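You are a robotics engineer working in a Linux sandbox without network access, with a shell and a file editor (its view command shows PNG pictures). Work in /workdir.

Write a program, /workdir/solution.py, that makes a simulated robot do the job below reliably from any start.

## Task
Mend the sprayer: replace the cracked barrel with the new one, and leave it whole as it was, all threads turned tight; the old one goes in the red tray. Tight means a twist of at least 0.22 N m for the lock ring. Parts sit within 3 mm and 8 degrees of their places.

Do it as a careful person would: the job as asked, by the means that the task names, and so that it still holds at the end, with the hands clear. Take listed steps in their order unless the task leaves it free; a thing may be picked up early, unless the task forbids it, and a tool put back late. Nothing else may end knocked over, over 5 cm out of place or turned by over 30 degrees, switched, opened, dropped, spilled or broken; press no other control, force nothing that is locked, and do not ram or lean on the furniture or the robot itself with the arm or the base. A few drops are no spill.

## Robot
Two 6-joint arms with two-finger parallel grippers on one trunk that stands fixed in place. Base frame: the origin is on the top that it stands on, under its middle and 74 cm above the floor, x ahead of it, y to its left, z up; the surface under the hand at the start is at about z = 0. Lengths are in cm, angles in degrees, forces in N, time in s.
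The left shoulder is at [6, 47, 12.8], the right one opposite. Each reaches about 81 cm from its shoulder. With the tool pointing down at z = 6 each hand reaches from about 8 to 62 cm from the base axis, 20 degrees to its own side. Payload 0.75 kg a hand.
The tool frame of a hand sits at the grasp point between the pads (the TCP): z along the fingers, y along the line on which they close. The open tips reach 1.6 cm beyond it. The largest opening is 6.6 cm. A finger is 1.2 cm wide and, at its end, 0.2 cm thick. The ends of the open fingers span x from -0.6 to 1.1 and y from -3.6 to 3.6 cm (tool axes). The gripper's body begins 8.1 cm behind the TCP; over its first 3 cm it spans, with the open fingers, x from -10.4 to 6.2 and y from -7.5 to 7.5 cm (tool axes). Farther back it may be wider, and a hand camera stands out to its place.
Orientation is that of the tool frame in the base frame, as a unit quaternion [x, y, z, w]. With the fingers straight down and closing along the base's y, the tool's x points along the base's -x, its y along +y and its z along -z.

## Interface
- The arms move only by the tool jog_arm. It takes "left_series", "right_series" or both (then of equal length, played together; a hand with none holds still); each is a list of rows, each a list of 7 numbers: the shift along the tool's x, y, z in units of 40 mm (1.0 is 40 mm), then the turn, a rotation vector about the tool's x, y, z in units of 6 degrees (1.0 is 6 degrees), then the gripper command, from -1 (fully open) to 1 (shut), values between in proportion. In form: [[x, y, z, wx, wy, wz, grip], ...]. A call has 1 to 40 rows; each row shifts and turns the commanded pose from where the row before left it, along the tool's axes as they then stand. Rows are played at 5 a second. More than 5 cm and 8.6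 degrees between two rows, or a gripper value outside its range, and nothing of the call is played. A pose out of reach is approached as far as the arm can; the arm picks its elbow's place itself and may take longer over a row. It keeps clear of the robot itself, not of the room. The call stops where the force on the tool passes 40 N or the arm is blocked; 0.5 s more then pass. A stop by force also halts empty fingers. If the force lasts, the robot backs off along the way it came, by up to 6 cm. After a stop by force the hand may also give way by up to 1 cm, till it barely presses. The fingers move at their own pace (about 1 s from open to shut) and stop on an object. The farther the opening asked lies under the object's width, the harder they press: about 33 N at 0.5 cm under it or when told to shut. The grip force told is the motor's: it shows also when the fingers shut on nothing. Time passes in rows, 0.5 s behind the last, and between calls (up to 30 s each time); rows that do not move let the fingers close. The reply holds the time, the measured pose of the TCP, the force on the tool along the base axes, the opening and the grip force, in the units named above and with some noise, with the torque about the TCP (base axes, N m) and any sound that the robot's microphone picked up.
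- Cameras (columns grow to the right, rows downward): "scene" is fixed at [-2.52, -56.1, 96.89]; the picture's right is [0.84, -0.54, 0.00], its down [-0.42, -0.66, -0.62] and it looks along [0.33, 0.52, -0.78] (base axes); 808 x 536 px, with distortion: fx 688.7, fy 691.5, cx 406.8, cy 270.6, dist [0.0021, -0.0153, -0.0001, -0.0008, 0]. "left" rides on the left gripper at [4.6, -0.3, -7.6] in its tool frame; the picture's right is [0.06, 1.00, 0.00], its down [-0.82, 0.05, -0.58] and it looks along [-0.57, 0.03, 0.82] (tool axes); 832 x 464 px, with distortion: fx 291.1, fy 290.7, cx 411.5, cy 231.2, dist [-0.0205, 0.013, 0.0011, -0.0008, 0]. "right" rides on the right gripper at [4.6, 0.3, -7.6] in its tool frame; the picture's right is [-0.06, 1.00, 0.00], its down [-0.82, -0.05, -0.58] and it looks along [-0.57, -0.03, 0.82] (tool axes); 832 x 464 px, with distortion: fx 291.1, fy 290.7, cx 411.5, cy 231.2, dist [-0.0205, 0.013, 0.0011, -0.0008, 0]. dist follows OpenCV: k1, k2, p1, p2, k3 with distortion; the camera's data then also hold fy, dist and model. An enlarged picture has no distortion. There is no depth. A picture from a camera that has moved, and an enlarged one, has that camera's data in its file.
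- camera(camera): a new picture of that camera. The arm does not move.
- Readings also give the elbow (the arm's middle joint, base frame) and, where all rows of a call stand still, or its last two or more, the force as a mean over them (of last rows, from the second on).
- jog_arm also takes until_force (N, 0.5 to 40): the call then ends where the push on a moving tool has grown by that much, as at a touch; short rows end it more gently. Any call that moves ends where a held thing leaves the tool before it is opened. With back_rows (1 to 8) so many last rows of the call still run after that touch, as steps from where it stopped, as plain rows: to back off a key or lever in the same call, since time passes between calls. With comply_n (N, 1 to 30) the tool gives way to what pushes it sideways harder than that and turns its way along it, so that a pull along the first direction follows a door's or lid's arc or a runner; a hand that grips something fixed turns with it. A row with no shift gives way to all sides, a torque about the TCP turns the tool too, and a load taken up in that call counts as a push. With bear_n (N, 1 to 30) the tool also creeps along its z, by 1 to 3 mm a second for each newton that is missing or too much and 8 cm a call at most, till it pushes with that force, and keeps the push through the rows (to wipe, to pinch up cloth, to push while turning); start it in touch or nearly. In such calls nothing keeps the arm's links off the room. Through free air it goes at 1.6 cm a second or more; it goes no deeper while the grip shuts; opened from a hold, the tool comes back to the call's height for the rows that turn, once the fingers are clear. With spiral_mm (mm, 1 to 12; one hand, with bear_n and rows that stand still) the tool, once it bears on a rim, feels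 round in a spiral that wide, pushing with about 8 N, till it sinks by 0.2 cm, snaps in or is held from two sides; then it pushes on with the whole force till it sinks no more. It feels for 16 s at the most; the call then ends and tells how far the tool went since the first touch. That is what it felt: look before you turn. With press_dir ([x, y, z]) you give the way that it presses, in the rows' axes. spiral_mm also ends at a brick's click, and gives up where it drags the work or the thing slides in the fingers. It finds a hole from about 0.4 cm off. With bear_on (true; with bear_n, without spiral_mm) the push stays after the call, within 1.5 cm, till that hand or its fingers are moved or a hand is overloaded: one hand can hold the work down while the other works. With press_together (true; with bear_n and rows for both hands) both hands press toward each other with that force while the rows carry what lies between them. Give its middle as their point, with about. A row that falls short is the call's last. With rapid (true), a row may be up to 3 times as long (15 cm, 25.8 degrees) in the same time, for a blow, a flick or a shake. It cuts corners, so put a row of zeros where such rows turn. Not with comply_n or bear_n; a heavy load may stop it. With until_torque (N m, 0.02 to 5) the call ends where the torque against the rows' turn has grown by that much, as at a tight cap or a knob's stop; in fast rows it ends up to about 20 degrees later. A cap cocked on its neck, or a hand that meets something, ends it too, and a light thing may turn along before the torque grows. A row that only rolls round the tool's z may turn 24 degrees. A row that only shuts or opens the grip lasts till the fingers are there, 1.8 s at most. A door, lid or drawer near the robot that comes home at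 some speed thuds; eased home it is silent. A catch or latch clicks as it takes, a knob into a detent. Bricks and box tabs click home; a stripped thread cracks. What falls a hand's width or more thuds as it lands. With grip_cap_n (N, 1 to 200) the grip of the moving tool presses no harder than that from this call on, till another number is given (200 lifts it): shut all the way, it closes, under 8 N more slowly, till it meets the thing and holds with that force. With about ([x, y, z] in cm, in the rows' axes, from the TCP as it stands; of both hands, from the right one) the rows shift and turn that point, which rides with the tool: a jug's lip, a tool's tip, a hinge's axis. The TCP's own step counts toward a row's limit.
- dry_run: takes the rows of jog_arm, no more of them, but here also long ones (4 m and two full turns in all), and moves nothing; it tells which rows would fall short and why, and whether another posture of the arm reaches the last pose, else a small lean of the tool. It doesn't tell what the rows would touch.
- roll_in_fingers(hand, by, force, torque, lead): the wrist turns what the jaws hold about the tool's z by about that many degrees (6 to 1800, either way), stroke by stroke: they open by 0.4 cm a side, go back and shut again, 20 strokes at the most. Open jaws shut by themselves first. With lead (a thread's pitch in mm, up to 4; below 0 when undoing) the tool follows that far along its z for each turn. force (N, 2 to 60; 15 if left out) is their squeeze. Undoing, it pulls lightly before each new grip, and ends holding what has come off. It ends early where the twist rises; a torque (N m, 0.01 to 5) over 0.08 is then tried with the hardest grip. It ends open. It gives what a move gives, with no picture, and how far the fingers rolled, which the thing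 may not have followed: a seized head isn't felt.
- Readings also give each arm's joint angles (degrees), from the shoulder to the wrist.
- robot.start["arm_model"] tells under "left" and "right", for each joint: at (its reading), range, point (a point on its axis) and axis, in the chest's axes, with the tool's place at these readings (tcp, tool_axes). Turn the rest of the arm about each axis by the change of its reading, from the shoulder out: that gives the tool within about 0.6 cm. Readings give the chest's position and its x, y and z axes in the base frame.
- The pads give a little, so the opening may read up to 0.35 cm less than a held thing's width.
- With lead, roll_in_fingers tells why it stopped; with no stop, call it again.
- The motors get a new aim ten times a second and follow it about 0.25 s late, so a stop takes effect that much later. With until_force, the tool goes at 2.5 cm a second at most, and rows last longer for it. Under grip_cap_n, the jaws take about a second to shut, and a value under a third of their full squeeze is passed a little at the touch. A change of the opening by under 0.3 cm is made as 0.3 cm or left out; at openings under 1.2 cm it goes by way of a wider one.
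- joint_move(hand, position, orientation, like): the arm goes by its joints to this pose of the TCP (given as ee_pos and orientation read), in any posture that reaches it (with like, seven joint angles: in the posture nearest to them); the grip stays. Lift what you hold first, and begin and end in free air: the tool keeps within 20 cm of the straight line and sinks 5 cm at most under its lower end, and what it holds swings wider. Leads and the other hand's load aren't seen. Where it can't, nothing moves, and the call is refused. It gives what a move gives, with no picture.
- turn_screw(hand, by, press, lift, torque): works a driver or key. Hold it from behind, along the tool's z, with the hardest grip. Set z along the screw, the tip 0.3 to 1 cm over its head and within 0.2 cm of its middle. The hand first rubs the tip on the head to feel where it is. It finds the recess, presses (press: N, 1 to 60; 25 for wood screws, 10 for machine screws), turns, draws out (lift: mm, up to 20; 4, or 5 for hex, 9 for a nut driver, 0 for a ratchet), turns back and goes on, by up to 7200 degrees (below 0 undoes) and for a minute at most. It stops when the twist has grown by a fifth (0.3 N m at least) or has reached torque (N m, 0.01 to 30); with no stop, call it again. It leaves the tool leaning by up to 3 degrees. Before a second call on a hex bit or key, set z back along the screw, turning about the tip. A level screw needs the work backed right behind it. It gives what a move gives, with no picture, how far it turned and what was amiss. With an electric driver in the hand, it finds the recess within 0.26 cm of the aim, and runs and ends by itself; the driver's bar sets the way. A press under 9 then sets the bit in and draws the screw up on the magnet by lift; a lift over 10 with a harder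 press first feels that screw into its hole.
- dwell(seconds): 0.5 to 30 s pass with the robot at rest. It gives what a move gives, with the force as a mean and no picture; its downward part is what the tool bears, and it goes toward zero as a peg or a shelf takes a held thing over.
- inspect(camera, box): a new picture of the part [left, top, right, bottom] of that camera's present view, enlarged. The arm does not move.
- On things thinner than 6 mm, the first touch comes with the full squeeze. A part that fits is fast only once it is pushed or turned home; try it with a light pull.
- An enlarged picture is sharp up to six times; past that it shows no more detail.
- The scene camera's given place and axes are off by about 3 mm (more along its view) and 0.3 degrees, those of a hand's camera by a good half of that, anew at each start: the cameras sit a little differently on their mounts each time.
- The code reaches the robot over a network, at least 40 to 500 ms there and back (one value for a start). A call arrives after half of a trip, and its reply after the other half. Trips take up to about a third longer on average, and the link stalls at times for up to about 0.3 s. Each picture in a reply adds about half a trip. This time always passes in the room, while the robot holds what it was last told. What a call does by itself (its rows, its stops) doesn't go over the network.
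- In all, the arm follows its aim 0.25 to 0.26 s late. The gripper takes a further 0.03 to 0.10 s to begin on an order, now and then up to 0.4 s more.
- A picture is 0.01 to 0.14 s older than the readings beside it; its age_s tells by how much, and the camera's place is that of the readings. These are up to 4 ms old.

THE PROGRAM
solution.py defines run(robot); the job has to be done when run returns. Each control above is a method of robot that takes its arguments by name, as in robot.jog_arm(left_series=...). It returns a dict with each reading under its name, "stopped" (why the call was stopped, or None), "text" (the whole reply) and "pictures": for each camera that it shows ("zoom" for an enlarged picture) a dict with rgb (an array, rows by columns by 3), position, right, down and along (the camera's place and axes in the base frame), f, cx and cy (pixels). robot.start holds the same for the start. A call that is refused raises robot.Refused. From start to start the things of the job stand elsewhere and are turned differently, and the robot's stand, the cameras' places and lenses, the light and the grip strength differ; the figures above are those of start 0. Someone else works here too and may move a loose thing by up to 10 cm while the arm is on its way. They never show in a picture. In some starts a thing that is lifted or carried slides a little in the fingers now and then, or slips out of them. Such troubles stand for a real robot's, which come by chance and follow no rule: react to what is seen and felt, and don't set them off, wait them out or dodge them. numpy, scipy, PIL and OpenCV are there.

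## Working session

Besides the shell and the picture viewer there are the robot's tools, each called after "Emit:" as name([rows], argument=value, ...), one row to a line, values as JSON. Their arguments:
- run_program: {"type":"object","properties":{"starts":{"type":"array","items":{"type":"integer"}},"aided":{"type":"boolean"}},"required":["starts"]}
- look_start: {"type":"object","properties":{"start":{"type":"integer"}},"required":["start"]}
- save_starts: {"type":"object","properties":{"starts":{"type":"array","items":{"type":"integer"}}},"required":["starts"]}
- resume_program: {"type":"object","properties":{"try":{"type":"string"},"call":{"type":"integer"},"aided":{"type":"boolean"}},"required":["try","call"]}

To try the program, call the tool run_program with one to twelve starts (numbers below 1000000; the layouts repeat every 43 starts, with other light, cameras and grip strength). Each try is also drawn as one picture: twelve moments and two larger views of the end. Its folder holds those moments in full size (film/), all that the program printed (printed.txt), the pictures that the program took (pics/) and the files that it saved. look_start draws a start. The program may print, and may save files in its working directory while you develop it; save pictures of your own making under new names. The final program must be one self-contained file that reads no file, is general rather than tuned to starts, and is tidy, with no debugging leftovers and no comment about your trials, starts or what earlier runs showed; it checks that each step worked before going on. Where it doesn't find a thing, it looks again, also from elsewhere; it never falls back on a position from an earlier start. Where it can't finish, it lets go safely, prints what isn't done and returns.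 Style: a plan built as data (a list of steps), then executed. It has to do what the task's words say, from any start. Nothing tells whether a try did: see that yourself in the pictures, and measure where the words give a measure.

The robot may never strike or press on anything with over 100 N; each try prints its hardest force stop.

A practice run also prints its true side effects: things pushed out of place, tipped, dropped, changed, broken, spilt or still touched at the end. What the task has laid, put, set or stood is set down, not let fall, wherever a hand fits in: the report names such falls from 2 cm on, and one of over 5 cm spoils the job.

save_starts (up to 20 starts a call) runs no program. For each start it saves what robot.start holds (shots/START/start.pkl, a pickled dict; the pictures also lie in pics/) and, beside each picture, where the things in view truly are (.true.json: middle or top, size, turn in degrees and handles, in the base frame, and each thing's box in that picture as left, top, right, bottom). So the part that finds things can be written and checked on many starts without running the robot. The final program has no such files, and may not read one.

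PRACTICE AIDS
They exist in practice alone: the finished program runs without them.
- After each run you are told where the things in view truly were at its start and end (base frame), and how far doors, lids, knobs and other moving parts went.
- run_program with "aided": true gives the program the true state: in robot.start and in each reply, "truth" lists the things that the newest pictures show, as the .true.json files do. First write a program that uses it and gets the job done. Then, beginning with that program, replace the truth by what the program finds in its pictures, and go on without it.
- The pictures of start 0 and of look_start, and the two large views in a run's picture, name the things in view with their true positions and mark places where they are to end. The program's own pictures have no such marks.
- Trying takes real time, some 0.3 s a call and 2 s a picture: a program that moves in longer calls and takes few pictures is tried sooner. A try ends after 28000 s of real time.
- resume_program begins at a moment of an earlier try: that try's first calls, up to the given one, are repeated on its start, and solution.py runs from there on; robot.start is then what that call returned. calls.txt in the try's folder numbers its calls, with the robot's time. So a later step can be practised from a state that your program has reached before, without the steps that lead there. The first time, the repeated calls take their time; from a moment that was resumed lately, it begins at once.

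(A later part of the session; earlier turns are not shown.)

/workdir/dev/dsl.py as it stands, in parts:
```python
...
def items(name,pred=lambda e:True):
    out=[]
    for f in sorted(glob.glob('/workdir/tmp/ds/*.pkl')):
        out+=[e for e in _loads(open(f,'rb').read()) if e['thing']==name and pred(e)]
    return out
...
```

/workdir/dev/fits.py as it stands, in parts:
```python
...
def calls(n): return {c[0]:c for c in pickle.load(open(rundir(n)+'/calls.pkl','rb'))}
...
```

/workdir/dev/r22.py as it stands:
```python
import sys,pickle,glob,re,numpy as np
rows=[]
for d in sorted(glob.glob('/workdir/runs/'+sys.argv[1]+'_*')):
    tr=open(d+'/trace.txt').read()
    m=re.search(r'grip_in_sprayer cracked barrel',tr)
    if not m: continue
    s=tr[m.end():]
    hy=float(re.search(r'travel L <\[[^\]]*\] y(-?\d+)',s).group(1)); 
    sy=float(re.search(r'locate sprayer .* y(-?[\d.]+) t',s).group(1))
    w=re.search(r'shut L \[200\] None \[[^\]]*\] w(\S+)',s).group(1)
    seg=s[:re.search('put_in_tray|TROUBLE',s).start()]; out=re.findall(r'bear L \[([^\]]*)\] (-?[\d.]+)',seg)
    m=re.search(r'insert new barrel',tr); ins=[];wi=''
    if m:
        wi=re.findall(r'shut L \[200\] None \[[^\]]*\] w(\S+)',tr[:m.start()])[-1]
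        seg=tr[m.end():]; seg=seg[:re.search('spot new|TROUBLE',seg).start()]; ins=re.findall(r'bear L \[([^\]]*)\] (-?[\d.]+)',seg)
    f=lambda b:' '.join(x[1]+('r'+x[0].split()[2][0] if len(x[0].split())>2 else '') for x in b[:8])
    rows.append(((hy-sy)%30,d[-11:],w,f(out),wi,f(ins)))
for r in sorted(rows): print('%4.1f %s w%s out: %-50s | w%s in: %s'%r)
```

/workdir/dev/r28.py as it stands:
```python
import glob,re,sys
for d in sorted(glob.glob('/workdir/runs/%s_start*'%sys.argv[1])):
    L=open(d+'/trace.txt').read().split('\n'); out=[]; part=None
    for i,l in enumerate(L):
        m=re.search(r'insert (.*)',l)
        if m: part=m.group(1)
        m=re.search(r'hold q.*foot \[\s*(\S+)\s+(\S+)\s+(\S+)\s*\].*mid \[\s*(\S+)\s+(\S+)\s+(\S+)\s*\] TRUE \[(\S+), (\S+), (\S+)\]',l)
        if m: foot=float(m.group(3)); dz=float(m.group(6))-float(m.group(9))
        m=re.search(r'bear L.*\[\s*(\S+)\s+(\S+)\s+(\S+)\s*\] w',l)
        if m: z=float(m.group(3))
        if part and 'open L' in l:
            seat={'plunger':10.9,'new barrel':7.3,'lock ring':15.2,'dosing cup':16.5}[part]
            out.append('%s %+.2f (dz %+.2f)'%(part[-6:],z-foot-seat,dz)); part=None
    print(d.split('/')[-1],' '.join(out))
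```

Emit:
run_program(starts=[129,130,131,134,138,141,142,143,144,146,147,148], aided=true)

```text
start 129: the program ran to its end; ended at 512 s after 299 calls; force stops 0; side effects: none; picture: runs/031_start129/film.png
truly, at the start (base frame, cm): hand sprayer middle [31.4, 7.7, 7.9], turned -76.0 degrees; barrel middle [23.5, -10.9, 5.3], turned 38.0 degrees; dosing cup middle [31.4, 7.8, 18.5], turned -76.0 degrees; lock ring middle [31.4, 7.8, 15.9], turned -76.0 degrees; scrap top [37.3, 30.0, 0.4], turned -123.0 degrees; trap bucket middle [34.4, -40.0, 4.3], turned -90.0 degrees; lure basket middle [28.9, -57.5, 2.2], turned -90.0 degrees; red tray middle [37.3, 30.0, 1.2], turned -123.0 degrees; trap funnel middle [27.9, -25.0, 2.2], turned -90.0 degrees; leaflet middle [61.5, -40.0, 13.3], turned -90.0 degrees; leaflet middle [60.1, 5.3, 13.3], turned -91.0 degrees; trap roof middle [43.4, -25.0, 0.9], turned -90.0 degrees
truly, at the end (base frame, cm): hand sprayer middle [30.8, 8.1, 7.9], turned -74.0 degrees; dosing cup middle [30.7, 8.2, 18.5], turned -74.0 degrees; lock ring middle [30.7, 8.2, 15.9], turned -95.0 degrees; cracked barrel middle [36.1, 30.7, 5.7], turned -48.0 degrees; scrap top [37.3, 30.0, 0.4], turned -123.0 degrees; trap bucket middle [34.4, -40.0, 4.3], turned -90.0 degrees; lure basket middle [28.9, -57.5, 2.2], turned -90.0 degrees; red tray middle [37.3, 30.0, 1.2], turned -123.0 degrees; trap funnel middle [27.9, -25.0, 2.2], turned -90.0 degrees; leaflet middle [61.5, -40.0, 13.3], turned -90.0 degrees; trap roof middle [43.4, -25.0, 0.9], turned -90.0 degrees

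start 130: the program ran to its end; ended at 673 s after 317 calls; force stops 0; side effects: none; picture: runs/031_start130/film.png
truly, at the start (base frame, cm): hand sprayer middle [25.2, 6.7, 7.9], turned -67.0 degrees; barrel middle [23.5, -9.2, 5.3], turned 162.0 degrees; dosing cup middle [25.2, 6.8, 18.5], turned -67.0 degrees; lock ring middle [25.2, 6.8, 15.9], turned -67.0 degrees; scrap top [31.3, 32.6, 0.4], turned -97.0 degrees; trap bucket middle [34.4, -40.0, 4.3], turned -90.0 degrees; red tray middle [31.3, 32.6, 1.2], turned -97.0 degrees; lure basket middle [28.9, -57.5, 2.2], turned -90.0 degrees; trap funnel middle [27.9, -25.0, 2.2], turned -90.0 degrees; leaflet middle [61.5, -40.0, 13.3], turned -90.0 degrees; leaflet middle [58.5, 15.3, 13.3], turned -99.0 degrees; trap roof middle [43.4, -25.0, 0.9], turned -90.0 degrees
truly, at the end (base frame, cm): hand sprayer middle [24.0, 6.8, 7.9], turned -66.0 degrees; dosing cup middle [23.9, 6.9, 18.5], turned -66.0 degrees; lock ring middle [23.9, 6.9, 15.9], turned -74.0 degrees; cracked barrel middle [31.4, 32.6, 5.7], turned -52.0 degrees; scrap top [31.3, 32.6, 0.4], turned -97.0 degrees; trap bucket middle [34.4, -40.0, 4.3], turned -90.0 degrees; lure basket middle [28.9, -57.5, 2.2], turned -90.0 degrees; red tray middle [31.3, 32.6, 1.2], turned -97.0 degrees; trap funnel middle [27.9, -25.0, 2.2], turned -90.0 degrees; leaflet middle [61.5, -40.0, 13.3], turned -90.0 degrees; trap roof middle [43.4, -25.0, 0.9], turned -90.0 degrees

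start 131: the program ran to its end; ended at 553 s after 314 calls; force stops 0; side effects: none; picture: runs/031_start131/film.png
truly, at the start (base frame, cm): hand sprayer middle [43.6, -7.7, 7.9], turned -82.0 degrees; barrel middle [30.2, -14.0, 5.8], turned -79.0 degrees; dosing cup middle [43.5, -7.5, 18.5], turned -82.0 degrees; lock ring middle [43.5, -7.5, 15.9], turned -82.0 degrees; scrap top [23.0, 8.6, 0.4], turned 1.0 degrees; red tray middle [23.0, 8.6, 1.2], turned 1.0 degrees; trap funnel middle [27.9, -35.0, 2.2], turned -90.0 degrees; trap roof middle [43.4, -35.0, 0.9], turned -90.0 degrees; leaflet middle [61.3, 2.0, 13.3], turned -90.0 degrees; trap bucket middle [34.4, -50.0, 4.3], turned -90.0 degrees
truly, at the end (base frame, cm): hand sprayer middle [42.8, -7.2, 7.9], turned -83.0 degrees; dosing cup middle [42.8, -7.1, 18.5], turned -82.0 degrees; lock ring middle [42.8, -7.1, 15.9], turned -96.0 degrees; cracked barrel middle [23.1, 8.5, 5.7], turned -103.0 degrees; scrap top [23.0, 8.6, 0.4], turned 1.0 degrees; trap bucket middle [34.4, -50.0, 4.3], turned -90.0 degrees; trap funnel middle [27.9, -35.0, 2.2], turned -90.0 degrees; lure basket middle [28.9, -67.5, 2.2], turned -90.0 degrees; trap roof middle [43.4, -35.0, 0.9], turned -90.0 degrees; leaflet middle [61.5, -50.0, 13.3], turned -90.0 degrees

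start 134: the program ran to its end; ended at 557 s after 305 calls; force stops 0; side effects: none; picture: runs/031_start134/film.png
truly, at the start (base frame, cm): hand sprayer middle [31.3, 7.9, 7.9], turned -83.0 degrees; barrel middle [18.1, -6.4, 1.8], turned -87.0 degrees; dosing cup middle [31.3, 8.0, 18.5], turned -83.0 degrees; lock ring middle [31.3, 8.0, 15.9], turned -83.0 degrees; scrap top [32.6, 30.6, 0.4], turned -64.0 degrees; trap bucket middle [29.4, -40.0, 4.3], turned -90.0 degrees; lure basket middle [23.9, -57.5, 2.2], turned -90.0 degrees; red tray middle [32.6, 30.6, 1.2], turned -64.0 degrees; leaflet middle [54.6, 21.3, 13.3], turned -85.0 degrees; leaflet middle [56.5, -40.0, 13.3], turned -90.0 degrees; trap funnel middle [22.9, -25.0, 2.2], turned -90.0 degrees; trap roof middle [38.4, -25.0, 0.9], turned -90.0 degrees
truly, at the end (base frame, cm): hand sprayer middle [31.5, 7.6, 7.9], turned -83.0 degrees; dosing cup middle [31.5, 7.7, 18.5], turned -83.0 degrees; lock ring middle [31.5, 7.7, 15.9], turned -114.0 degrees; cracked barrel middle [32.8, 30.5, 5.7], turned -48.0 degrees; scrap top [32.6, 30.6, 0.4], turned -64.0 degrees; trap bucket middle [29.4, -40.0, 4.3], turned -90.0 degrees; lure basket middle [23.9, -57.5, 2.2], turned -90.0 degrees; red tray middle [32.6, 30.6, 1.2], turned -64.0 degrees; leaflet middle [56.5, -40.0, 13.3], turned -90.0 degrees; trap funnel middle [22.9, -25.0, 2.2], turned -90.0 degrees; trap roof middle [38.4, -25.0, 0.9], turned -90.0 degrees; leaflet middle [54.6, 21.3, 13.3], turned -85.0 degrees

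start 138: the program ran to its end; ended at 630 s after 302 calls; force stops 0; side effects: none; picture: runs/031_start138/film.png
truly, at the start (base frame, cm): hand sprayer middle [27.7, 5.6, 7.9], turned -98.0 degrees; barrel middle [45.1, -4.1, 5.3], turned 31.0 degrees; dosing cup middle [27.7, 5.8, 18.5], turned -98.0 degrees; lock ring middle [27.7, 5.8, 15.9], turned -98.0 degrees; scrap top [35.2, 31.0, 0.4], turned -90.0 degrees; trap bucket middle [34.4, -45.0, 4.3], turned -90.0 degrees; lure basket middle [28.9, -62.5, 2.2], turned -90.0 degrees; trap funnel middle [27.9, -30.0, 2.2], turned -90.0 degrees; red tray middle [35.2, 31.0, 1.2], turned -90.0 degrees; trap roof middle [43.4, -30.0, 0.9], turned -90.0 degrees; leaflet middle [61.5, -45.0, 13.3], turned -90.0 degrees; leaflet middle [60.4, 10.5, 13.3], turned -88.0 degrees
truly, at the end (base frame, cm): hand sprayer middle [28.0, 5.2, 7.9], turned -99.0 degrees; dosing cup middle [28.0, 5.4, 18.5], turned -98.0 degrees; lock ring middle [28.0, 5.4, 15.9], turned -156.0 degrees; cracked barrel middle [35.4, 30.8, 5.7], turned -45.0 degrees; scrap top [35.2, 31.0, 0.4], turned -90.0 degrees; trap bucket middle [34.4, -45.0, 4.3], turned -90.0 degrees; lure basket middle [28.9, -62.5, 2.2], turned -90.0 degrees; trap funnel middle [27.9, -30.0, 2.2], turned -90.0 degrees; red tray middle [35.2, 31.0, 1.2], turned -90.0 degrees; trap roof middle [43.4, -30.0, 0.9], turned -90.0 degrees; leaflet middle [61.5, -45.0, 13.3], turned -90.0 degrees

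start 141: the program ran to its end; ended at 575 s after 313 calls; force stops 0; side effects: none; picture: runs/031_start141/film.png
truly, at the start (base frame, cm): hand sprayer middle [30.2, -7.4, 7.9], turned -149.0 degrees; barrel middle [37.1, -21.5, 5.3], turned -96.0 degrees; dosing cup middle [30.3, -7.3, 18.5], turned -149.0 degrees; lock ring middle [30.3, -7.3, 15.9], turned -149.0 degrees; scrap top [28.0, 12.0, 0.4], turned -98.0 degrees; leaflet middle [58.6, -13.1, 13.3], turned -90.0 degrees; trap funnel middle [27.9, -45.0, 2.2], turned -90.0 degrees; red tray middle [28.0, 12.0, 1.2], turned -98.0 degrees; trap roof middle [43.4, -45.0, 0.9], turned -90.0 degrees
truly, at the end (base frame, cm): hand sprayer middle [29.3, -7.3, 7.9], turned -148.0 degrees; dosing cup middle [29.5, -7.2, 18.5], turned -148.0 degrees; lock ring middle [29.4, -7.2, 15.9], turned 178.0 degrees; cracked barrel middle [27.9, 11.8, 5.7], turned -81.0 degrees; scrap top [28.0, 12.0, 0.4], turned -98.0 degrees; trap funnel middle [27.9, -45.0, 2.2], turned -90.0 degrees; trap bucket middle [34.4, -60.0, 4.3], turned -90.0 degrees; trap roof middle [43.4, -45.0, 0.9], turned -90.0 degrees; leaflet middle [61.5, -60.0, 13.3], turned -90.0 degrees; lure basket middle [28.9, -77.5, 2.2], turned -90.0 degrees

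start 142: the program ran to its end; ended at 524 s after 306 calls; force stops 0; side effects: none; picture: runs/031_start142/film.png
truly, at the start (base frame, cm): hand sprayer middle [28.3, 10.2, 7.9], turned -99.0 degrees; barrel middle [28.9, -13.5, 5.3], turned -73.0 degrees; dosing cup middle [28.3, 10.3, 18.5], turned -99.0 degrees; lock ring middle [28.3, 10.3, 15.9], turned -99.0 degrees; scrap top [27.5, 31.4, 0.4], turned -123.0 degrees; trap bucket middle [34.4, -40.0, 4.3], turned -90.0 degrees; lure basket middle [28.9, -57.5, 2.2], turned -90.0 degrees; red tray middle [27.5, 31.4, 1.2], turned -123.0 degrees; trap funnel middle [27.9, -25.0, 2.2], turned -90.0 degrees; leaflet middle [61.5, -40.0, 13.3], turned -90.0 degrees; trap roof middle [43.4, -25.0, 0.9], turned -90.0 degrees; leaflet middle [59.4, 4.6, 13.3], turned -89.0 degrees
truly, at the end (base frame, cm): hand sprayer middle [28.8, 9.1, 7.9], turned -100.0 degrees; dosing cup middle [28.8, 9.2, 18.5], turned -100.0 degrees; lock ring middle [28.8, 9.2, 15.9], turned -112.0 degrees; cracked barrel middle [26.6, 32.1, 5.7], turned -78.0 degrees; scrap top [27.5, 31.4, 0.4], turned -123.0 degrees; trap bucket middle [34.4, -40.0, 4.3], turned -90.0 degrees; lure basket middle [28.9, -57.5, 2.2], turned -90.0 degrees; red tray middle [27.5, 31.4, 1.2], turned -123.0 degrees; trap funnel middle [27.9, -25.0, 2.2], turned -90.0 degrees; leaflet middle [61.5, -40.0, 13.3], turned -90.0 degrees; trap roof middle [43.4, -25.0, 0.9], turned -90.0 degrees

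start 143: the program ran to its end; ended at 576 s after 303 calls; force stops 0; side effects: none; picture: runs/031_start143/film.png
truly, at the start (base frame, cm): hand sprayer middle [27.3, -1.8, 7.9], turned -97.0 degrees; barrel middle [4.3, -9.9, 5.3], turned 109.0 degrees; dosing cup middle [27.3, -1.7, 18.5], turned -97.0 degrees; lock ring middle [27.3, -1.7, 15.9], turned -97.0 degrees; scrap top [17.9, 24.6, 0.4], turned -102.0 degrees; trap bucket middle [24.4, -50.0, 4.3], turned -90.0 degrees; leaflet middle [51.5, -50.0, 13.3], turned -90.0 degrees; trap roof middle [33.4, -35.0, 0.9], turned -90.0 degrees; trap funnel middle [17.9, -35.0, 2.2], turned -90.0 degrees; red tray middle [17.9, 24.6, 1.2], turned -102.0 degrees; leaflet middle [48.7, -0.8, 13.3], turned -93.0 degrees
truly, at the end (base frame, cm): hand sprayer middle [27.7, -0.5, 7.9], turned -94.0 degrees; dosing cup middle [27.7, -0.4, 18.5], turned -94.0 degrees; lock ring middle [27.7, -0.3, 15.9], turned -124.0 degrees; cracked barrel middle [18.1, 24.5, 5.7], turned -86.0 degrees; scrap top [17.9, 24.6, 0.4], turned -102.0 degrees; trap bucket middle [24.4, -50.0, 4.3], turned -90.0 degrees; leaflet middle [51.5, -50.0, 13.3], turned -90.0 degrees; trap funnel middle [17.9, -35.0, 2.2], turned -90.0 degrees; trap roof middle [33.4, -35.0, 0.9], turned -90.0 degrees; lure basket middle [18.9, -67.5, 2.2], turned -90.0 degrees; red tray middle [17.9, 24.6, 1.2], turned -102.0 degrees

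start 144: the program ran to its end; ended at 588 s after 322 calls; force stops 0; side effects: none; picture: runs/031_start144/film.png
truly, at the start (base frame, cm): hand sprayer middle [17.6, -1.2, 7.9], turned -19.0 degrees; barrel middle [8.0, -15.1, 5.3], turned 177.0 degrees; dosing cup middle [17.5, -1.2, 18.5], turned -19.0 degrees; lock ring middle [17.5, -1.2, 15.9], turned -19.0 degrees; scrap top [24.8, 22.2, 0.4], turned -73.0 degrees; trap bucket middle [24.4, -50.0, 4.3], turned -90.0 degrees; leaflet middle [48.1, 10.9, 13.3], turned -93.0 degrees; leaflet middle [51.5, -50.0, 13.3], turned -90.0 degrees; red tray middle [24.8, 22.2, 1.2], turned -73.0 degrees; trap roof middle [33.4, -35.0, 0.9], turned -90.0 degrees; trap funnel middle [17.9, -35.0, 2.2], turned -90.0 degrees
truly, at the end (base frame, cm): hand sprayer middle [19.3, -0.9, 7.9], turned -20.0 degrees; dosing cup middle [19.2, -0.8, 18.5], turned -20.0 degrees; lock ring middle [19.2, -0.8, 15.9], turned -45.0 degrees; cracked barrel middle [24.9, 22.0, 5.7], turned 33.0 degrees; scrap top [24.8, 22.2, 0.4], turned -73.0 degrees; trap bucket middle [24.4, -50.0, 4.3], turned -90.0 degrees; leaflet middle [51.5, -50.0, 13.3], turned -90.0 degrees; trap funnel middle [17.9, -35.0, 2.2], turned -90.0 degrees; trap roof middle [33.4, -35.0, 0.9], turned -90.0 degrees; lure basket middle [18.9, -67.5, 2.2], turned -90.0 degrees; red tray middle [24.8, 22.2, 1.2], turned -73.0 degrees

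start 146: the program ran to its end; ended at 556 s after 307 calls; force stops 0; side effects: none; picture: runs/031_start146/film.png
truly, at the start (base frame, cm): hand sprayer middle [24.2, -0.4, 7.9], turned -119.0 degrees; barrel middle [28.2, -27.3, 2.0], turned -180.0 degrees; dosing cup middle [24.3, -0.3, 18.5], turned -119.0 degrees; lock ring middle [24.3, -0.3, 15.9], turned -119.0 degrees; scrap top [13.6, 22.7, 0.4], turned -58.0 degrees; trap bucket middle [24.4, -50.0, 4.3], turned -90.0 degrees; leaflet middle [51.5, -50.0, 13.3], turned -90.0 degrees; leaflet middle [50.7, 7.3, 13.3], turned -91.0 degrees; trap roof middle [33.4, -35.0, 0.9], turned -90.0 degrees; trap funnel middle [17.9, -35.0, 2.2], turned -90.0 degrees; red tray middle [13.6, 22.7, 1.2], turned -58.0 degrees
truly, at the end (base frame, cm): hand sprayer middle [22.8, 0.0, 7.9], turned -117.0 degrees; dosing cup middle [22.8, 0.1, 18.5], turned -116.0 degrees; lock ring middle [22.9, 0.1, 15.9], turned -149.0 degrees; cracked barrel middle [13.5, 22.6, 5.7], turned -103.0 degrees; scrap top [13.6, 22.7, 0.4], turned -58.0 degrees; trap bucket middle [24.4, -50.0, 4.3], turned -90.0 degrees; leaflet middle [51.5, -50.0, 13.3], turned -90.0 degrees; trap funnel middle [17.9, -35.0, 2.2], turned -90.0 degrees; trap roof middle [33.4, -35.0, 0.9], turned -90.0 degrees; leaflet middle [52.5, 56.0, 69.3], turned -90.0 degrees; red tray middle [13.6, 22.7, 1.2], turned -58.0 degrees

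start 147: the program ran to its end; ended at 647 s after 318 calls; force stops 0; side effects: none; picture: runs/031_start147/film.png
truly, at the start (base frame, cm): hand sprayer middle [30.2, -5.1, 7.9], turned -98.0 degrees; barrel middle [35.1, -21.7, 5.3], turned -139.0 degrees; dosing cup middle [30.2, -5.0, 18.5], turned -98.0 degrees; lock ring middle [30.2, -5.0, 15.9], turned -98.0 degrees; scrap top [20.3, 15.9, 0.4], turned -81.0 degrees; trap funnel middle [22.9, -35.0, 2.2], turned -90.0 degrees; red tray middle [20.3, 15.9, 1.2], turned -81.0 degrees; leaflet middle [53.2, 2.2, 13.3], turned -85.0 degrees; trap roof middle [38.4, -35.0, 0.9], turned -90.0 degrees; trap bucket middle [29.4, -50.0, 4.3], turned -90.0 degrees
truly, at the end (base frame, cm): hand sprayer middle [29.1, -5.6, 7.9], turned -96.0 degrees; dosing cup middle [29.2, -5.5, 18.5], turned -98.0 degrees; lock ring middle [29.2, -5.5, 15.9], turned -130.0 degrees; cracked barrel middle [20.5, 15.9, 5.7], turned -95.0 degrees; scrap top [20.3, 15.9, 0.4], turned -81.0 degrees; trap bucket middle [29.4, -50.0, 4.3], turned -90.0 degrees; trap funnel middle [22.9, -35.0, 2.2], turned -90.0 degrees; trap roof middle [38.4, -35.0, 0.9], turned -90.0 degrees; leaflet middle [56.5, -50.0, 13.3], turned -90.0 degrees; lure basket middle [23.9, -67.5, 2.2], turned -90.0 degrees; red tray middle [20.3, 15.9, 1.2], turned -81.0 degrees

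start 148: the program ran to its end; ended at 614 s after 338 calls; force stops 0; side effects: none; picture: runs/031_start148/film.png
truly, at the start (base frame, cm): hand sprayer middle [31.2, 5.1, 7.9], turned -98.0 degrees; barrel middle [17.9, 2.3, 5.3], turned 142.0 degrees; dosing cup middle [31.2, 5.3, 18.5], turned -98.0 degrees; lock ring middle [31.2, 5.3, 15.9], turned -98.0 degrees; scrap top [23.8, 30.5, 0.4], turned -106.0 degrees; trap bucket middle [24.4, -45.0, 4.3], turned -90.0 degrees; leaflet middle [51.5, -45.0, 13.3], turned -90.0 degrees; red tray middle [23.8, 30.5, 1.2], turned -106.0 degrees; trap roof middle [33.4, -30.0, 0.9], turned -90.0 degrees; trap funnel middle [17.9, -30.0, 2.2], turned -90.0 degrees; leaflet middle [50.3, 7.4, 13.3], turned -93.0 degrees
truly, at the end (base frame, cm): hand sprayer middle [31.4, 5.3, 7.9], turned -97.0 degrees; dosing cup middle [31.4, 5.4, 18.5], turned -127.0 degrees; lock ring middle [31.4, 5.5, 15.9], turned 19.0 degrees; cracked barrel middle [23.6, 30.4, 5.7], turned -58.0 degrees; scrap top [23.6, 30.5, 0.4], turned -106.0 degrees; trap bucket middle [24.4, -45.0, 4.3], turned -90.0 degrees; leaflet middle [51.5, -45.0, 13.3], turned -90.0 degrees; red tray middle [23.6, 30.5, 1.2], turned -106.0 degrees; trap funnel middle [17.9, -30.0, 2.2], turned -90.0 degrees; trap roof middle [33.4, -30.0, 0.9], turned -90.0 degrees
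unscrew the lock ring: the left arm was stopped: stopped in row 7 (right hand): the held thing left the tool; the commanded pose is now the measured one
```

```bash
cd /workdir && grep -nE "TROUBLE|BUG|REFUSED" runs/031_start*/trace.txt | cut -c1-240; echo; sed -n '/=== STEP 6/,/=== STEP 7/p' runs/031_start148/trace.txt | cut -c1-220 | head -120
```

```text
runs/031_start148/trace.txt:141:105  198.9     TROUBLE the left arm was stopped: stopped in row 7 (right hand): the held thing left the tool; the commanded pose is now the measured one

 65  125.5  === STEP 6 unscrew the lock ring real 228 s
 65  125.5  unscrew
 65  125.5   look_for lock ring
 65  125.5   grip_in_sprayer lock ring -150
 65  125.5    hold_sprayer
 66  133.0    travel L <[28.32 12.56 21.8 ] y-27 t179.7> off [0.24 0.05 0.55] 1.6 q [-58.  10.  78.   2.  91. 149.]
 67  133.0    locate sprayer m0.89 q0.89 s0.96 [28.67 12.18  7.76] y-101.0 t0.8 TRUE [28.3, 12.5, 7.9] y-100 t0
 69  134.8    locate sprayer m0.90 q0.90 s0.90 [28.65 12.23  7.76] y-101.0 t0.8 TRUE [28.3, 12.5, 7.9] y-100 t0
 71  137.8    settle L 1 calls off [ 0.07 -0.1  -0.13] 0.2
 72  139.4    shut L [200] None [28.66 12.35 16.3 ] w5.22 F[1.2 0.  5.2] tw0.00 q6 150.1
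 73  142.0   roll L [-30 3.00] False [28.56 12.35 16.31] w5.22 F[ 2.3 -4.4  7.4] tw-0.02 q6 120.7
 74  146.2   roll L [-250 14.00] False [28.37 12.   16.51] w5.22 F[-0.2 -1.4  4.8] tw-0.09 q6 -129.0
 75  147.2   open L [] None [28.59 12.23 16.33] w6.60 F[-1.2  1.4  1.5] tw0.02 q6 -129.8
 77  152.6   roll L [279.33] False [28.86 12.24 21.55] w6.60 F[ 6.1 -8.1  1. ] tw-0.01 q6 149.6
 77  152.6   grip_in_sprayer lock ring -150
 77  152.6    hold_sprayer
 78  153.4    travel L <[28.56 12.41 21.8 ] y-27 t179.2> off [ 0.14 -0.02  0.03] 0.2 q [-57.  10.  79.   0.  90. 150.]
 79  153.4    locate sprayer m0.94 q0.94 s0.91 [28.67 12.03  7.81] y-97.7 t1.0 TRUE [28.3, 12.3, 7.9] y-97 t0
 81  155.2    locate sprayer m0.85 q0.85 s0.89 [28.66 12.04  7.75] y-97.7 t1.0 TRUE [28.3, 12.3, 7.9] y-97 t0
 84  159.7    settle L 2 calls off [ 0.01  0.05 -0.09] 0.2
 85  161.4    shut L [200] None [28.48 12.27 16.8 ] w5.29 F[ 0.4 -1.6  0.3] tw-0.00 q6 149.6
 86  164.0   roll L [-30 3.00] False [28.57 12.34 16.85] w5.29 F[ 4.5 -7.8 -0.8] tw-0.04 q6 119.8
 87  168.3   roll L [-250 14.00] False [28.29 12.1  17.03] w5.29 F[ 0.2 -2.2 -3.8] tw-0.05 q6 -129.9
 88  169.2   open L [] None [28.34 12.11 17.05] w6.58 F[ 1.3 -3.2 -1.9] tw0.01 q6 -130.1
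 90  174.8   roll L [280.23] False [28.47 12.16 22.03] w6.58 F[ 1.8 -4.3 -2.2] tw0.02 q6 149.9
 90  174.8   grip_in_sprayer lock ring -150
 90  174.8    hold_sprayer
 91  175.6    travel L <[28.54 12.22 21.8 ] y-27 t179.0> off [-0.12 -0.09  0.24] 0.6 q [-57.  10.  79.   0.  90. 150.]
 92  175.6    locate sprayer m0.92 q0.92 s0.91 [28.65 12.08  7.74] y-97.8 t1.0 TRUE [28.3, 12.4, 7.9] y-97 t0
 94  177.3    locate sprayer m0.88 q0.88 s0.88 [28.65 12.12  7.75] y-97.8 t1.0 TRUE [28.3, 12.4, 7.9] y-97 t0
 96  180.4    settle L 1 calls off [0.05 0.03 0.29] 0.6
 97  182.1    shut L [200] None [28.53 12.27 17.11] w5.34 F[-0.7  1.4  2.8] tw0.00 q6 149.3
 98  184.7   roll L [-30 3.00] False [28.61 12.4  17.12] w5.34 F[ 1.9 -1.8  9.4] tw-0.07 q6 120.2
 99  188.9   roll L [-250 14.00] False [28.38 12.06 17.21] w5.31 F[ 1.6 -1.8  6.9] tw-0.02 q6 -130.0
 99  188.9   ring_comes_off
101  191.1    locate sprayer m0.83 q0.93 s0.49 [28.53 12.02  7.78] y-98.5 t1.1 TRUE [28.3, 12.4, 7.9] y-98 t0
101  191.1    hold q0.83 s0.76 /2 foot [-0.35 -0.05  2.08] axis [  0.26   0.36 -57.3 ] mid [28.52 12.55 18.02] TRUE [28.4, 12.8, 18.1] y33 t1 h 16.84
101  191.1   lift_out lock ring
101  191.1    eases_to 18.00 0.10
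103  194.6     bear L [4.00 1.79] 1.55 [28.47 12.21 20.66] w5.31 F[-3.3  5.4 -4.8] tw-0.02 q6 -150.5
104  195.9   park L
105  198.9       NOTE jog_arm ['heard: thud', 'stopped in row 7 (right hand): the held thing left the tool; the commanded pose is now the measured one']
105  198.9     TROUBLE the left arm was stopped: stopped in row 7 (right hand): the held thing left the tool; the commanded pose is now the measured one
105  198.9  PRINT unscrew the lock ring: the left arm was stopped: stopped in row 7 (right hand): the held thing left the tool; the commanded pose is now the measured one
105  198.9  recover
106  200.4   open L [] None [36.02 24.41 20.61] w6.60 F[0.7 0.  0.2] tw0.01 q6 -111.4
108  204.1   open R [] None [26.81  4.42  9.66] w6.60 F[-3.4 -3.   1.5] tw-0.06 q6 -142.0
109  206.1   find sprayer
110  211.2    travel R <[ 29. -47.  33.] y180 t180.0> off [-0.08 -0.56 -0.32] 1.4 q [ -2. -21.  92.   1. 110.  -2.]
111  215.8    travel L <[21.99 22.28 27.  ] y123 t180.0> off [ 0.17 -0.19 -0.27] 0.7 q [-57. -11.  95.   0.  97.  -1.]
112  215.8     hunt sprayer q0.90 s1.00 <[28.32 12.55 -0.05] y-63 t0.4> 5.1s
112  215.8    locate sprayer m0.90 q0.90 s1.00 [28.33 12.47  7.85] y-63.1 t0.4 TRUE [28.5, 12.7, 7.9] y-62 t0
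112  215.8    errors L [ 0.22 -0.19 -0.26 -0.4   0.02 -2.94]
112  215.8  === STEP 6 unscrew the lock ring real 399 s
112  215.8  unscrew
112  215.8   look_for lock ring
112  215.8    find lock ring
113  223.9     travel L <[26.5  31.86 21.  ] y144 t180.0> off [ 0.28 -0.04  0.16] 0.8 q [-36. -19. 113.  -0.  87.   1.]
114  223.9      hunt lock ring q0.93 s0.84 <[31.79 25.72  2.17] y-173 t90.2> 1.7s
114  223.9     locate lock ring m0.85 q0.93 s0.84 [33.08 25.88  2.17] y-172.7 t90.2 TRUE [32.9, 26.4, 2.8] y-83 t90
114  223.9  PRINT done: unscrew the lock ring
114  223.9  === STEP 7 put the cracked barrel in the red tray real 406 s
```

```bash
cd /workdir && grep -h "stroke True" runs/031_start*/trace.txt | cut -c1-150; grep -h "spot dosing" runs/031_start*/trace.txt | sed -E 's/q0\.[0-6][0-9] h[0-9.]+ t[0-9]+; //g' | cut -c1-200; cd dev; python3 r28.py 031; python3 r22.py 031 | tail -30
```

```text
243  421.3   stroke True wound 733 [0.05 0.06 0.03 0.02 0.08 0.03 0.06 0.03 0.03 0.05 0.03 0.02]
257  553.1   stroke True wound 727 [0.06 0.06 0.07 0.03 0.06 0.04 0.08 0.08 0.07 0.05 0.09 0.05]
252  448.3   stroke True wound 725 [0.01 0.04 0.06 0.02 0.07 0.02 0.06 0.06 0.04 0.07 0.03 0.03]
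245  454.9   stroke True wound 727 [0.06 0.04 0.03 0.05 0.04 0.   0.04 0.1  0.05 0.09 0.05 0.07]
243  513.6   stroke True wound 742 [0.04 0.06 0.02 0.03 0.04 0.03 0.07 0.09 0.01 0.05 0.04 0.06 0.09]
252  466.6   stroke True wound 728 [-0.02  0.06  0.06  0.04  0.01 -0.   -0.02  0.05  0.02 -0.02  0.05 -0.01]
246  426.6   stroke True wound 728 [0.06 0.05 0.06 0.08 0.04 0.05 0.06 0.06 0.   0.08 0.07 0.06]
245  469.2   stroke True wound 731 [0.09 0.06 0.08 0.11 0.07 0.04 0.11 0.06 0.1  0.1  0.07 0.07]
262  489.6   stroke True wound 724 [ 0.05  0.07  0.04  0.06 -0.01  0.02  0.06  0.04  0.05  0.05  0.02  0.08]
250  454.9   stroke True wound 725 [0.08 0.07 0.05 0.08 0.08 0.1  0.07 0.14 0.06 0.01 0.05 0.07]
251  514.7   stroke True wound 731 [ 0.05  0.07  0.1  -0.03  0.08  0.02  0.06  0.07  0.06  0.05  0.1   0.09]
280  515.5   stroke True wound 732 [0.04 0.06 0.05 0.06 0.05 0.07 0.05 0.07 0.11 0.02 0.07 0.07]
285  487.9   spot dosing cup 16.5 q1.00 h16.51 t1; q0.99 h16.53 t1; q0.99 h16.55 t1; TRUE [27.8, 12.7, 18.5] y-75 t0
304  644.1   spot dosing cup 16.5 q0.95 h16.51 t1; q0.95 h16.53 t1; q0.95 h16.55 t1; TRUE [22.1, 8.2, 18.5] y-66 t0
296  518.3   spot dosing cup 16.5 q0.98 h16.51 t1; q0.98 h16.53 t1; TRUE [36.6, 20.6, 18.5] y-79 t0
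291  530.4   spot dosing cup 16.5 q0.95 h16.49 t1; q0.96 h16.50 t1; q0.96 h16.53 t1; TRUE [27.5, 13.0, 18.5] y-83 t0
288  598.4   spot dosing cup 16.5 q0.94 h16.50 t1; q0.94 h16.52 t1; q0.80 h16.88 t4; TRUE [22.7, 4.6, 18.5] y-105 t0
297  542.5   spot dosing cup 16.5 q0.96 h16.48 t1; q0.96 h16.50 t1; q0.94 h16.52 t1; TRUE [14.1, 2.3, 18.5] y-136 t0
293  498.6   spot dosing cup 16.5 q0.97 h16.51 t1; q0.97 h16.52 t1; q0.97 h16.54 t1; TRUE [27.4, 13.6, 18.5] y-101 t0
288  545.1   spot dosing cup 16.5 q0.94 h16.48 t1; q0.94 h16.50 t1; q0.85 h16.63 t1; TRUE [22.6, 8.1, 18.5] y-104 t0
308  560.5   spot dosing cup 16.5 q0.96 h16.50 t1; q0.96 h16.52 t1; q0.95 h16.56 t1; TRUE [13.0, 6.6, 18.5] y-16 t0
292  526.6   spot dosing cup 16.5 q0.94 h16.48 t1; q0.94 h16.50 t1; TRUE [26.8, 10.9, 18.5] y-124 t0
302  611.3   spot dosing cup 16.5 q0.99 h16.52 t1; q0.97 h16.53 t1; q0.97 h16.55 t1; TRUE [15.7, 2.1, 18.5] y-110 t0
324  586.5   spot dosing cup 16.5 q0.95 h16.48 t1; q0.93 h16.52 t1; q0.79 h17.04 t4; TRUE [30.0, 12.6, 18.5] y-99 t0
031_start129 barrel -0.07 (dz -0.03) k ring +0.07 (dz +0.10) lunger -0.22 (dz -0.16) ng cup -0.14 (dz -0.12)
031_start130 barrel +0.05 (dz +0.03) k ring +0.27 (dz +0.27) lunger +0.19 (dz -0.11) ng cup +0.00 (dz +0.05)
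031_start131 barrel -0.09 (dz -0.10) k ring +0.11 (dz +0.14) lunger -0.12 (dz -0.24) ng cup -0.18 (dz -0.07)
031_start134 barrel -0.24 (dz -0.25) k ring -0.01 (dz +0.04) lunger -0.26 (dz -0.29) ng cup -0.20 (dz -0.14)
031_start138 barrel -0.19 (dz -0.14) k ring +0.05 (dz +0.05) lunger -0.24 (dz -0.28) ng cup -0.15 (dz -0.08)
031_start141 barrel +0.11 (dz +0.05) k ring +0.15 (dz +0.26) lunger +0.38 (dz -0.02) ng cup +0.37 (dz +0.07)
031_start142 barrel -0.08 (dz -0.08) k ring +0.06 (dz +0.14) lunger +0.18 (dz -0.23) ng cup -0.14 (dz -0.07)
031_start143 barrel -0.21 (dz -0.25) k ring -0.01 (dz -0.04) lunger -0.33 (dz -0.39) ng cup -0.24 (dz -0.22)
031_start144 barrel -0.41 (dz -0.31) k ring +0.05 (dz -0.02) lunger -0.30 (dz -0.43) ng cup -0.22 (dz -0.15)
031_start146 barrel +0.06 (dz -0.02) k ring +0.25 (dz +0.29) lunger +0.60 (dz -0.12) ng cup +0.04 (dz +0.03)
031_start147 barrel +0.13 (dz +0.05) k ring +0.48 (dz +0.22) lunger +0.54 (dz -0.05) ng cup +0.08 (dz +0.11)
031_start148 barrel +0.37 (dz -0.19) k ring +0.11 (dz +0.06) lunger +0.01 (dz -0.10) ng cup -0.16 (dz -0.13)
 2.0 31_start148 w2.78 out: 4.17 4.06 1.35                                     | w2.76 in: 4.60 3.93 -0.00
13.0 31_start147 w2.75 out: 4.21 0.19 0.30r- 1.65r8 2.60                       | w2.75 in: 4.38 4.51 0.08
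14.0 31_start129 w2.75 out: 4.46 4.72                                          | w2.82 in: 4.26 3.96 0.62
14.0 31_start130 w2.77 out: 4.27 0.36 1.61r- 2.75                              | w2.83 in: 1.87 0.02 0.07r- 0.07r8 0.08r- 1.15r1 4.26 1.02
15.0 31_start134 w2.80 out: 4.11 4.42 1.23                                     | w2.80 in: 4.29 4.08 0.90 0.00
15.0 31_start138 w2.77 out: 5.55 3.88                                          | w2.77 in: 5.40 3.95 -0.00
15.0 31_start141 w2.77 out: 4.66 4.43                                          | w2.81 in: 1.93 0.03 0.01r- 1.70r8 4.94 -0.00
15.0 31_start142 w2.77 out: 3.93 4.24 1.50                                     | w2.77 in: 4.14 3.85 1.14 0.01
15.0 31_start143 w2.76 out: 4.40 4.50                                          | w2.80 in: 4.65 4.11 0.37
15.0 31_start146 w2.79 out: 4.35 2.61 2.18                                     | w2.81 in: 4.05 4.16 0.80 0.01
16.0 31_start131 w2.79 out: 4.35 4.83                                          | w2.79 in: 4.55 3.89 0.80 -0.00
16.0 31_start144 w2.80 out: 3.94 4.94                                          | w2.86 in: 1.48 0.01 0.03r- 0.72r8 0.01 0.06r- 1.53r8 4.45
```

```bash
cd /workdir/dev && python3 - <<'E'
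from fits import *
C=calls('31.148')
for k in range(101,110):
    n,name,kw,r=C[k]
    print(n,name,{a:(len(b) if isinstance(b,list) and a.endswith('series') else b) for a,b in kw.items()})
    if name=='jog_arm':
        print('   ',r['time'],'L',r['left_ee_pos'],r['left_grip_width'],r['left_gripper_force'],r['left_contact_force'],'| R',r['right_ee_pos'],r['right_grip_width'],r['right_gripper_force'],r['right_contact_force'],r['stopped'])
print(np.array(C[105][2]['left_series']))
E
ls /workdir/runs/031_start148/film; cat /workdir/runs/031_start148/printed.txt
```

```text
101 camera {'camera': 'left'}
102 jog_arm {'left_series': 1}
    192.2 L [28.38, 12.31, 18.87] 5.31 32.1 [-1.0, 2.3, -2.9] | R [26.81, 4.17, 9.44] 1.36 33.2 [-0.3, 0.6, -0.2] None
103 jog_arm {'left_series': 8, 'bear_n': 4.0, 'press_dir': [-0.01624986855527214, -0.004630939564842891, -0.9998572378948318]}
    194.6 L [28.39, 12.28, 20.42] 5.31 32.3 [-3.3, 5.4, -4.8] | R [26.8, 4.16, 9.43] 1.36 32.6 [-0.2, -0.7, 0.4] None
104 jog_arm {'left_series': 4}
    195.9 L [28.36, 12.26, 22.2] 5.31 32.4 [-3.7, 4.8, -6.4] | R [26.8, 4.16, 9.42] 1.36 32.4 [-0.3, -0.1, -1.1] None
105 jog_arm {'left_series': 23}
    198.9 L [35.92, 24.46, 20.38] 0.0 19.4 [0.9, 0.7, -0.2] | R [26.51, 4.39, 9.63] 0.0 25.8 [0.6, 0.8, -2.2] stopped in row 7 (right hand): the held thing left the tool; the commanded pose is now the measured one
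106 jog_arm {'left_series': 1}
    200.4 L [35.92, 24.46, 20.38] 6.6 0.1 [0.7, 0.0, 0.2] | R [26.51, 4.42, 9.71] 0.0 25.9 [0.4, 1.3, 1.2] None
107 jog_arm {'left_series': 7}
    202.4 L [36.08, 24.29, 25.18] 6.6 0.1 [-7.6, 5.1, -6.5] | R [26.5, 4.41, 9.71] 0.0 25.9 [0.2, 0.8, 0.5] None
108 jog_arm {'right_series': 1}
    204.1 L [36.1, 24.28, 25.21] 6.6 0.0 [-6.8, 6.6, -5.6] | R [26.47, 4.41, 9.69] 6.6 0.1 [-3.4, -3.0, 1.5] None
109 jog_arm {'right_series': 7}
    206.1 L [36.11, 24.27, 25.23] 6.6 0.1 [-6.1, 4.2, -4.5] | R [26.92, -0.53, 10.94] 6.6 0.1 [6.5, 8.3, -6.5] None
[[-0.18 -0.16  0.03 -0.01 -0.    0.2   1.  ]
 [-0.38 -0.31  0.07 -0.01 -0.01  0.41  1.  ]
 [-0.52 -0.34  0.08 -0.02 -0.01  0.51  1.  ]
 [-0.56 -0.27  0.09 -0.02 -0.01  0.52  1.  ]
 [-0.58 -0.2   0.09 -0.02 -0.    0.53  1.  ]
 [-0.6  -0.12  0.1  -0.02 -0.    0.53  1.  ]
 [-0.61 -0.05  0.1  -0.02  0.    0.54  1.  ]
 [-0.61  0.04  0.11 -0.02  0.    0.55  1.  ]
 [-0.6   0.12  0.11 -0.02  0.01  0.56  1.  ]
 [-0.58  0.2   0.12 -0.02  0.01  0.57  1.  ]
 [-0.55  0.27  0.12 -0.01  0.01  0.58  1.  ]
 [-0.5   0.35  0.13 -0.01  0.01  0.59  1.  ]
 [-0.44  0.42  0.14 -0.01  0.02  0.6   1.  ]
 [-0.38  0.47  0.14 -0.01  0.02  0.61  1.  ]
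 [-0.3   0.53  0.15 -0.    0.02  0.62  1.  ]
 [-0.21  0.56  0.16 -0.    0.02  0.63  1.  ]
 [-0.12  0.59  0.17  0.    0.02  0.65  1.  ]
 [-0.03  0.6   0.18  0.01  0.02  0.66  1.  ]
 [ 0.07  0.59  0.19  0.01  0.02  0.68  1.  ]
 [-0.06 -0.02  0.61  0.    0.    0.01  1.  ]
 [-0.01 -0.01  0.62  0.    0.    0.01  1.  ]
 [ 0.03  0.    0.5   0.    0.    0.    1.  ]
 [ 0.03  0.    0.25  0.    0.    0.    1.  ]]
00_0s.png
01_24s.png
02_50s.png
03_75s.png
04_119s.png
05_153s.png
06_216s.png
07_255s.png
08_362s.png
09_449s.png
10_590s.png
11_614s.png
unscrew the lock ring: the left arm was stopped: stopped in row 7 (right hand): the held thing left the tool; the commanded pose is now the measured one
```

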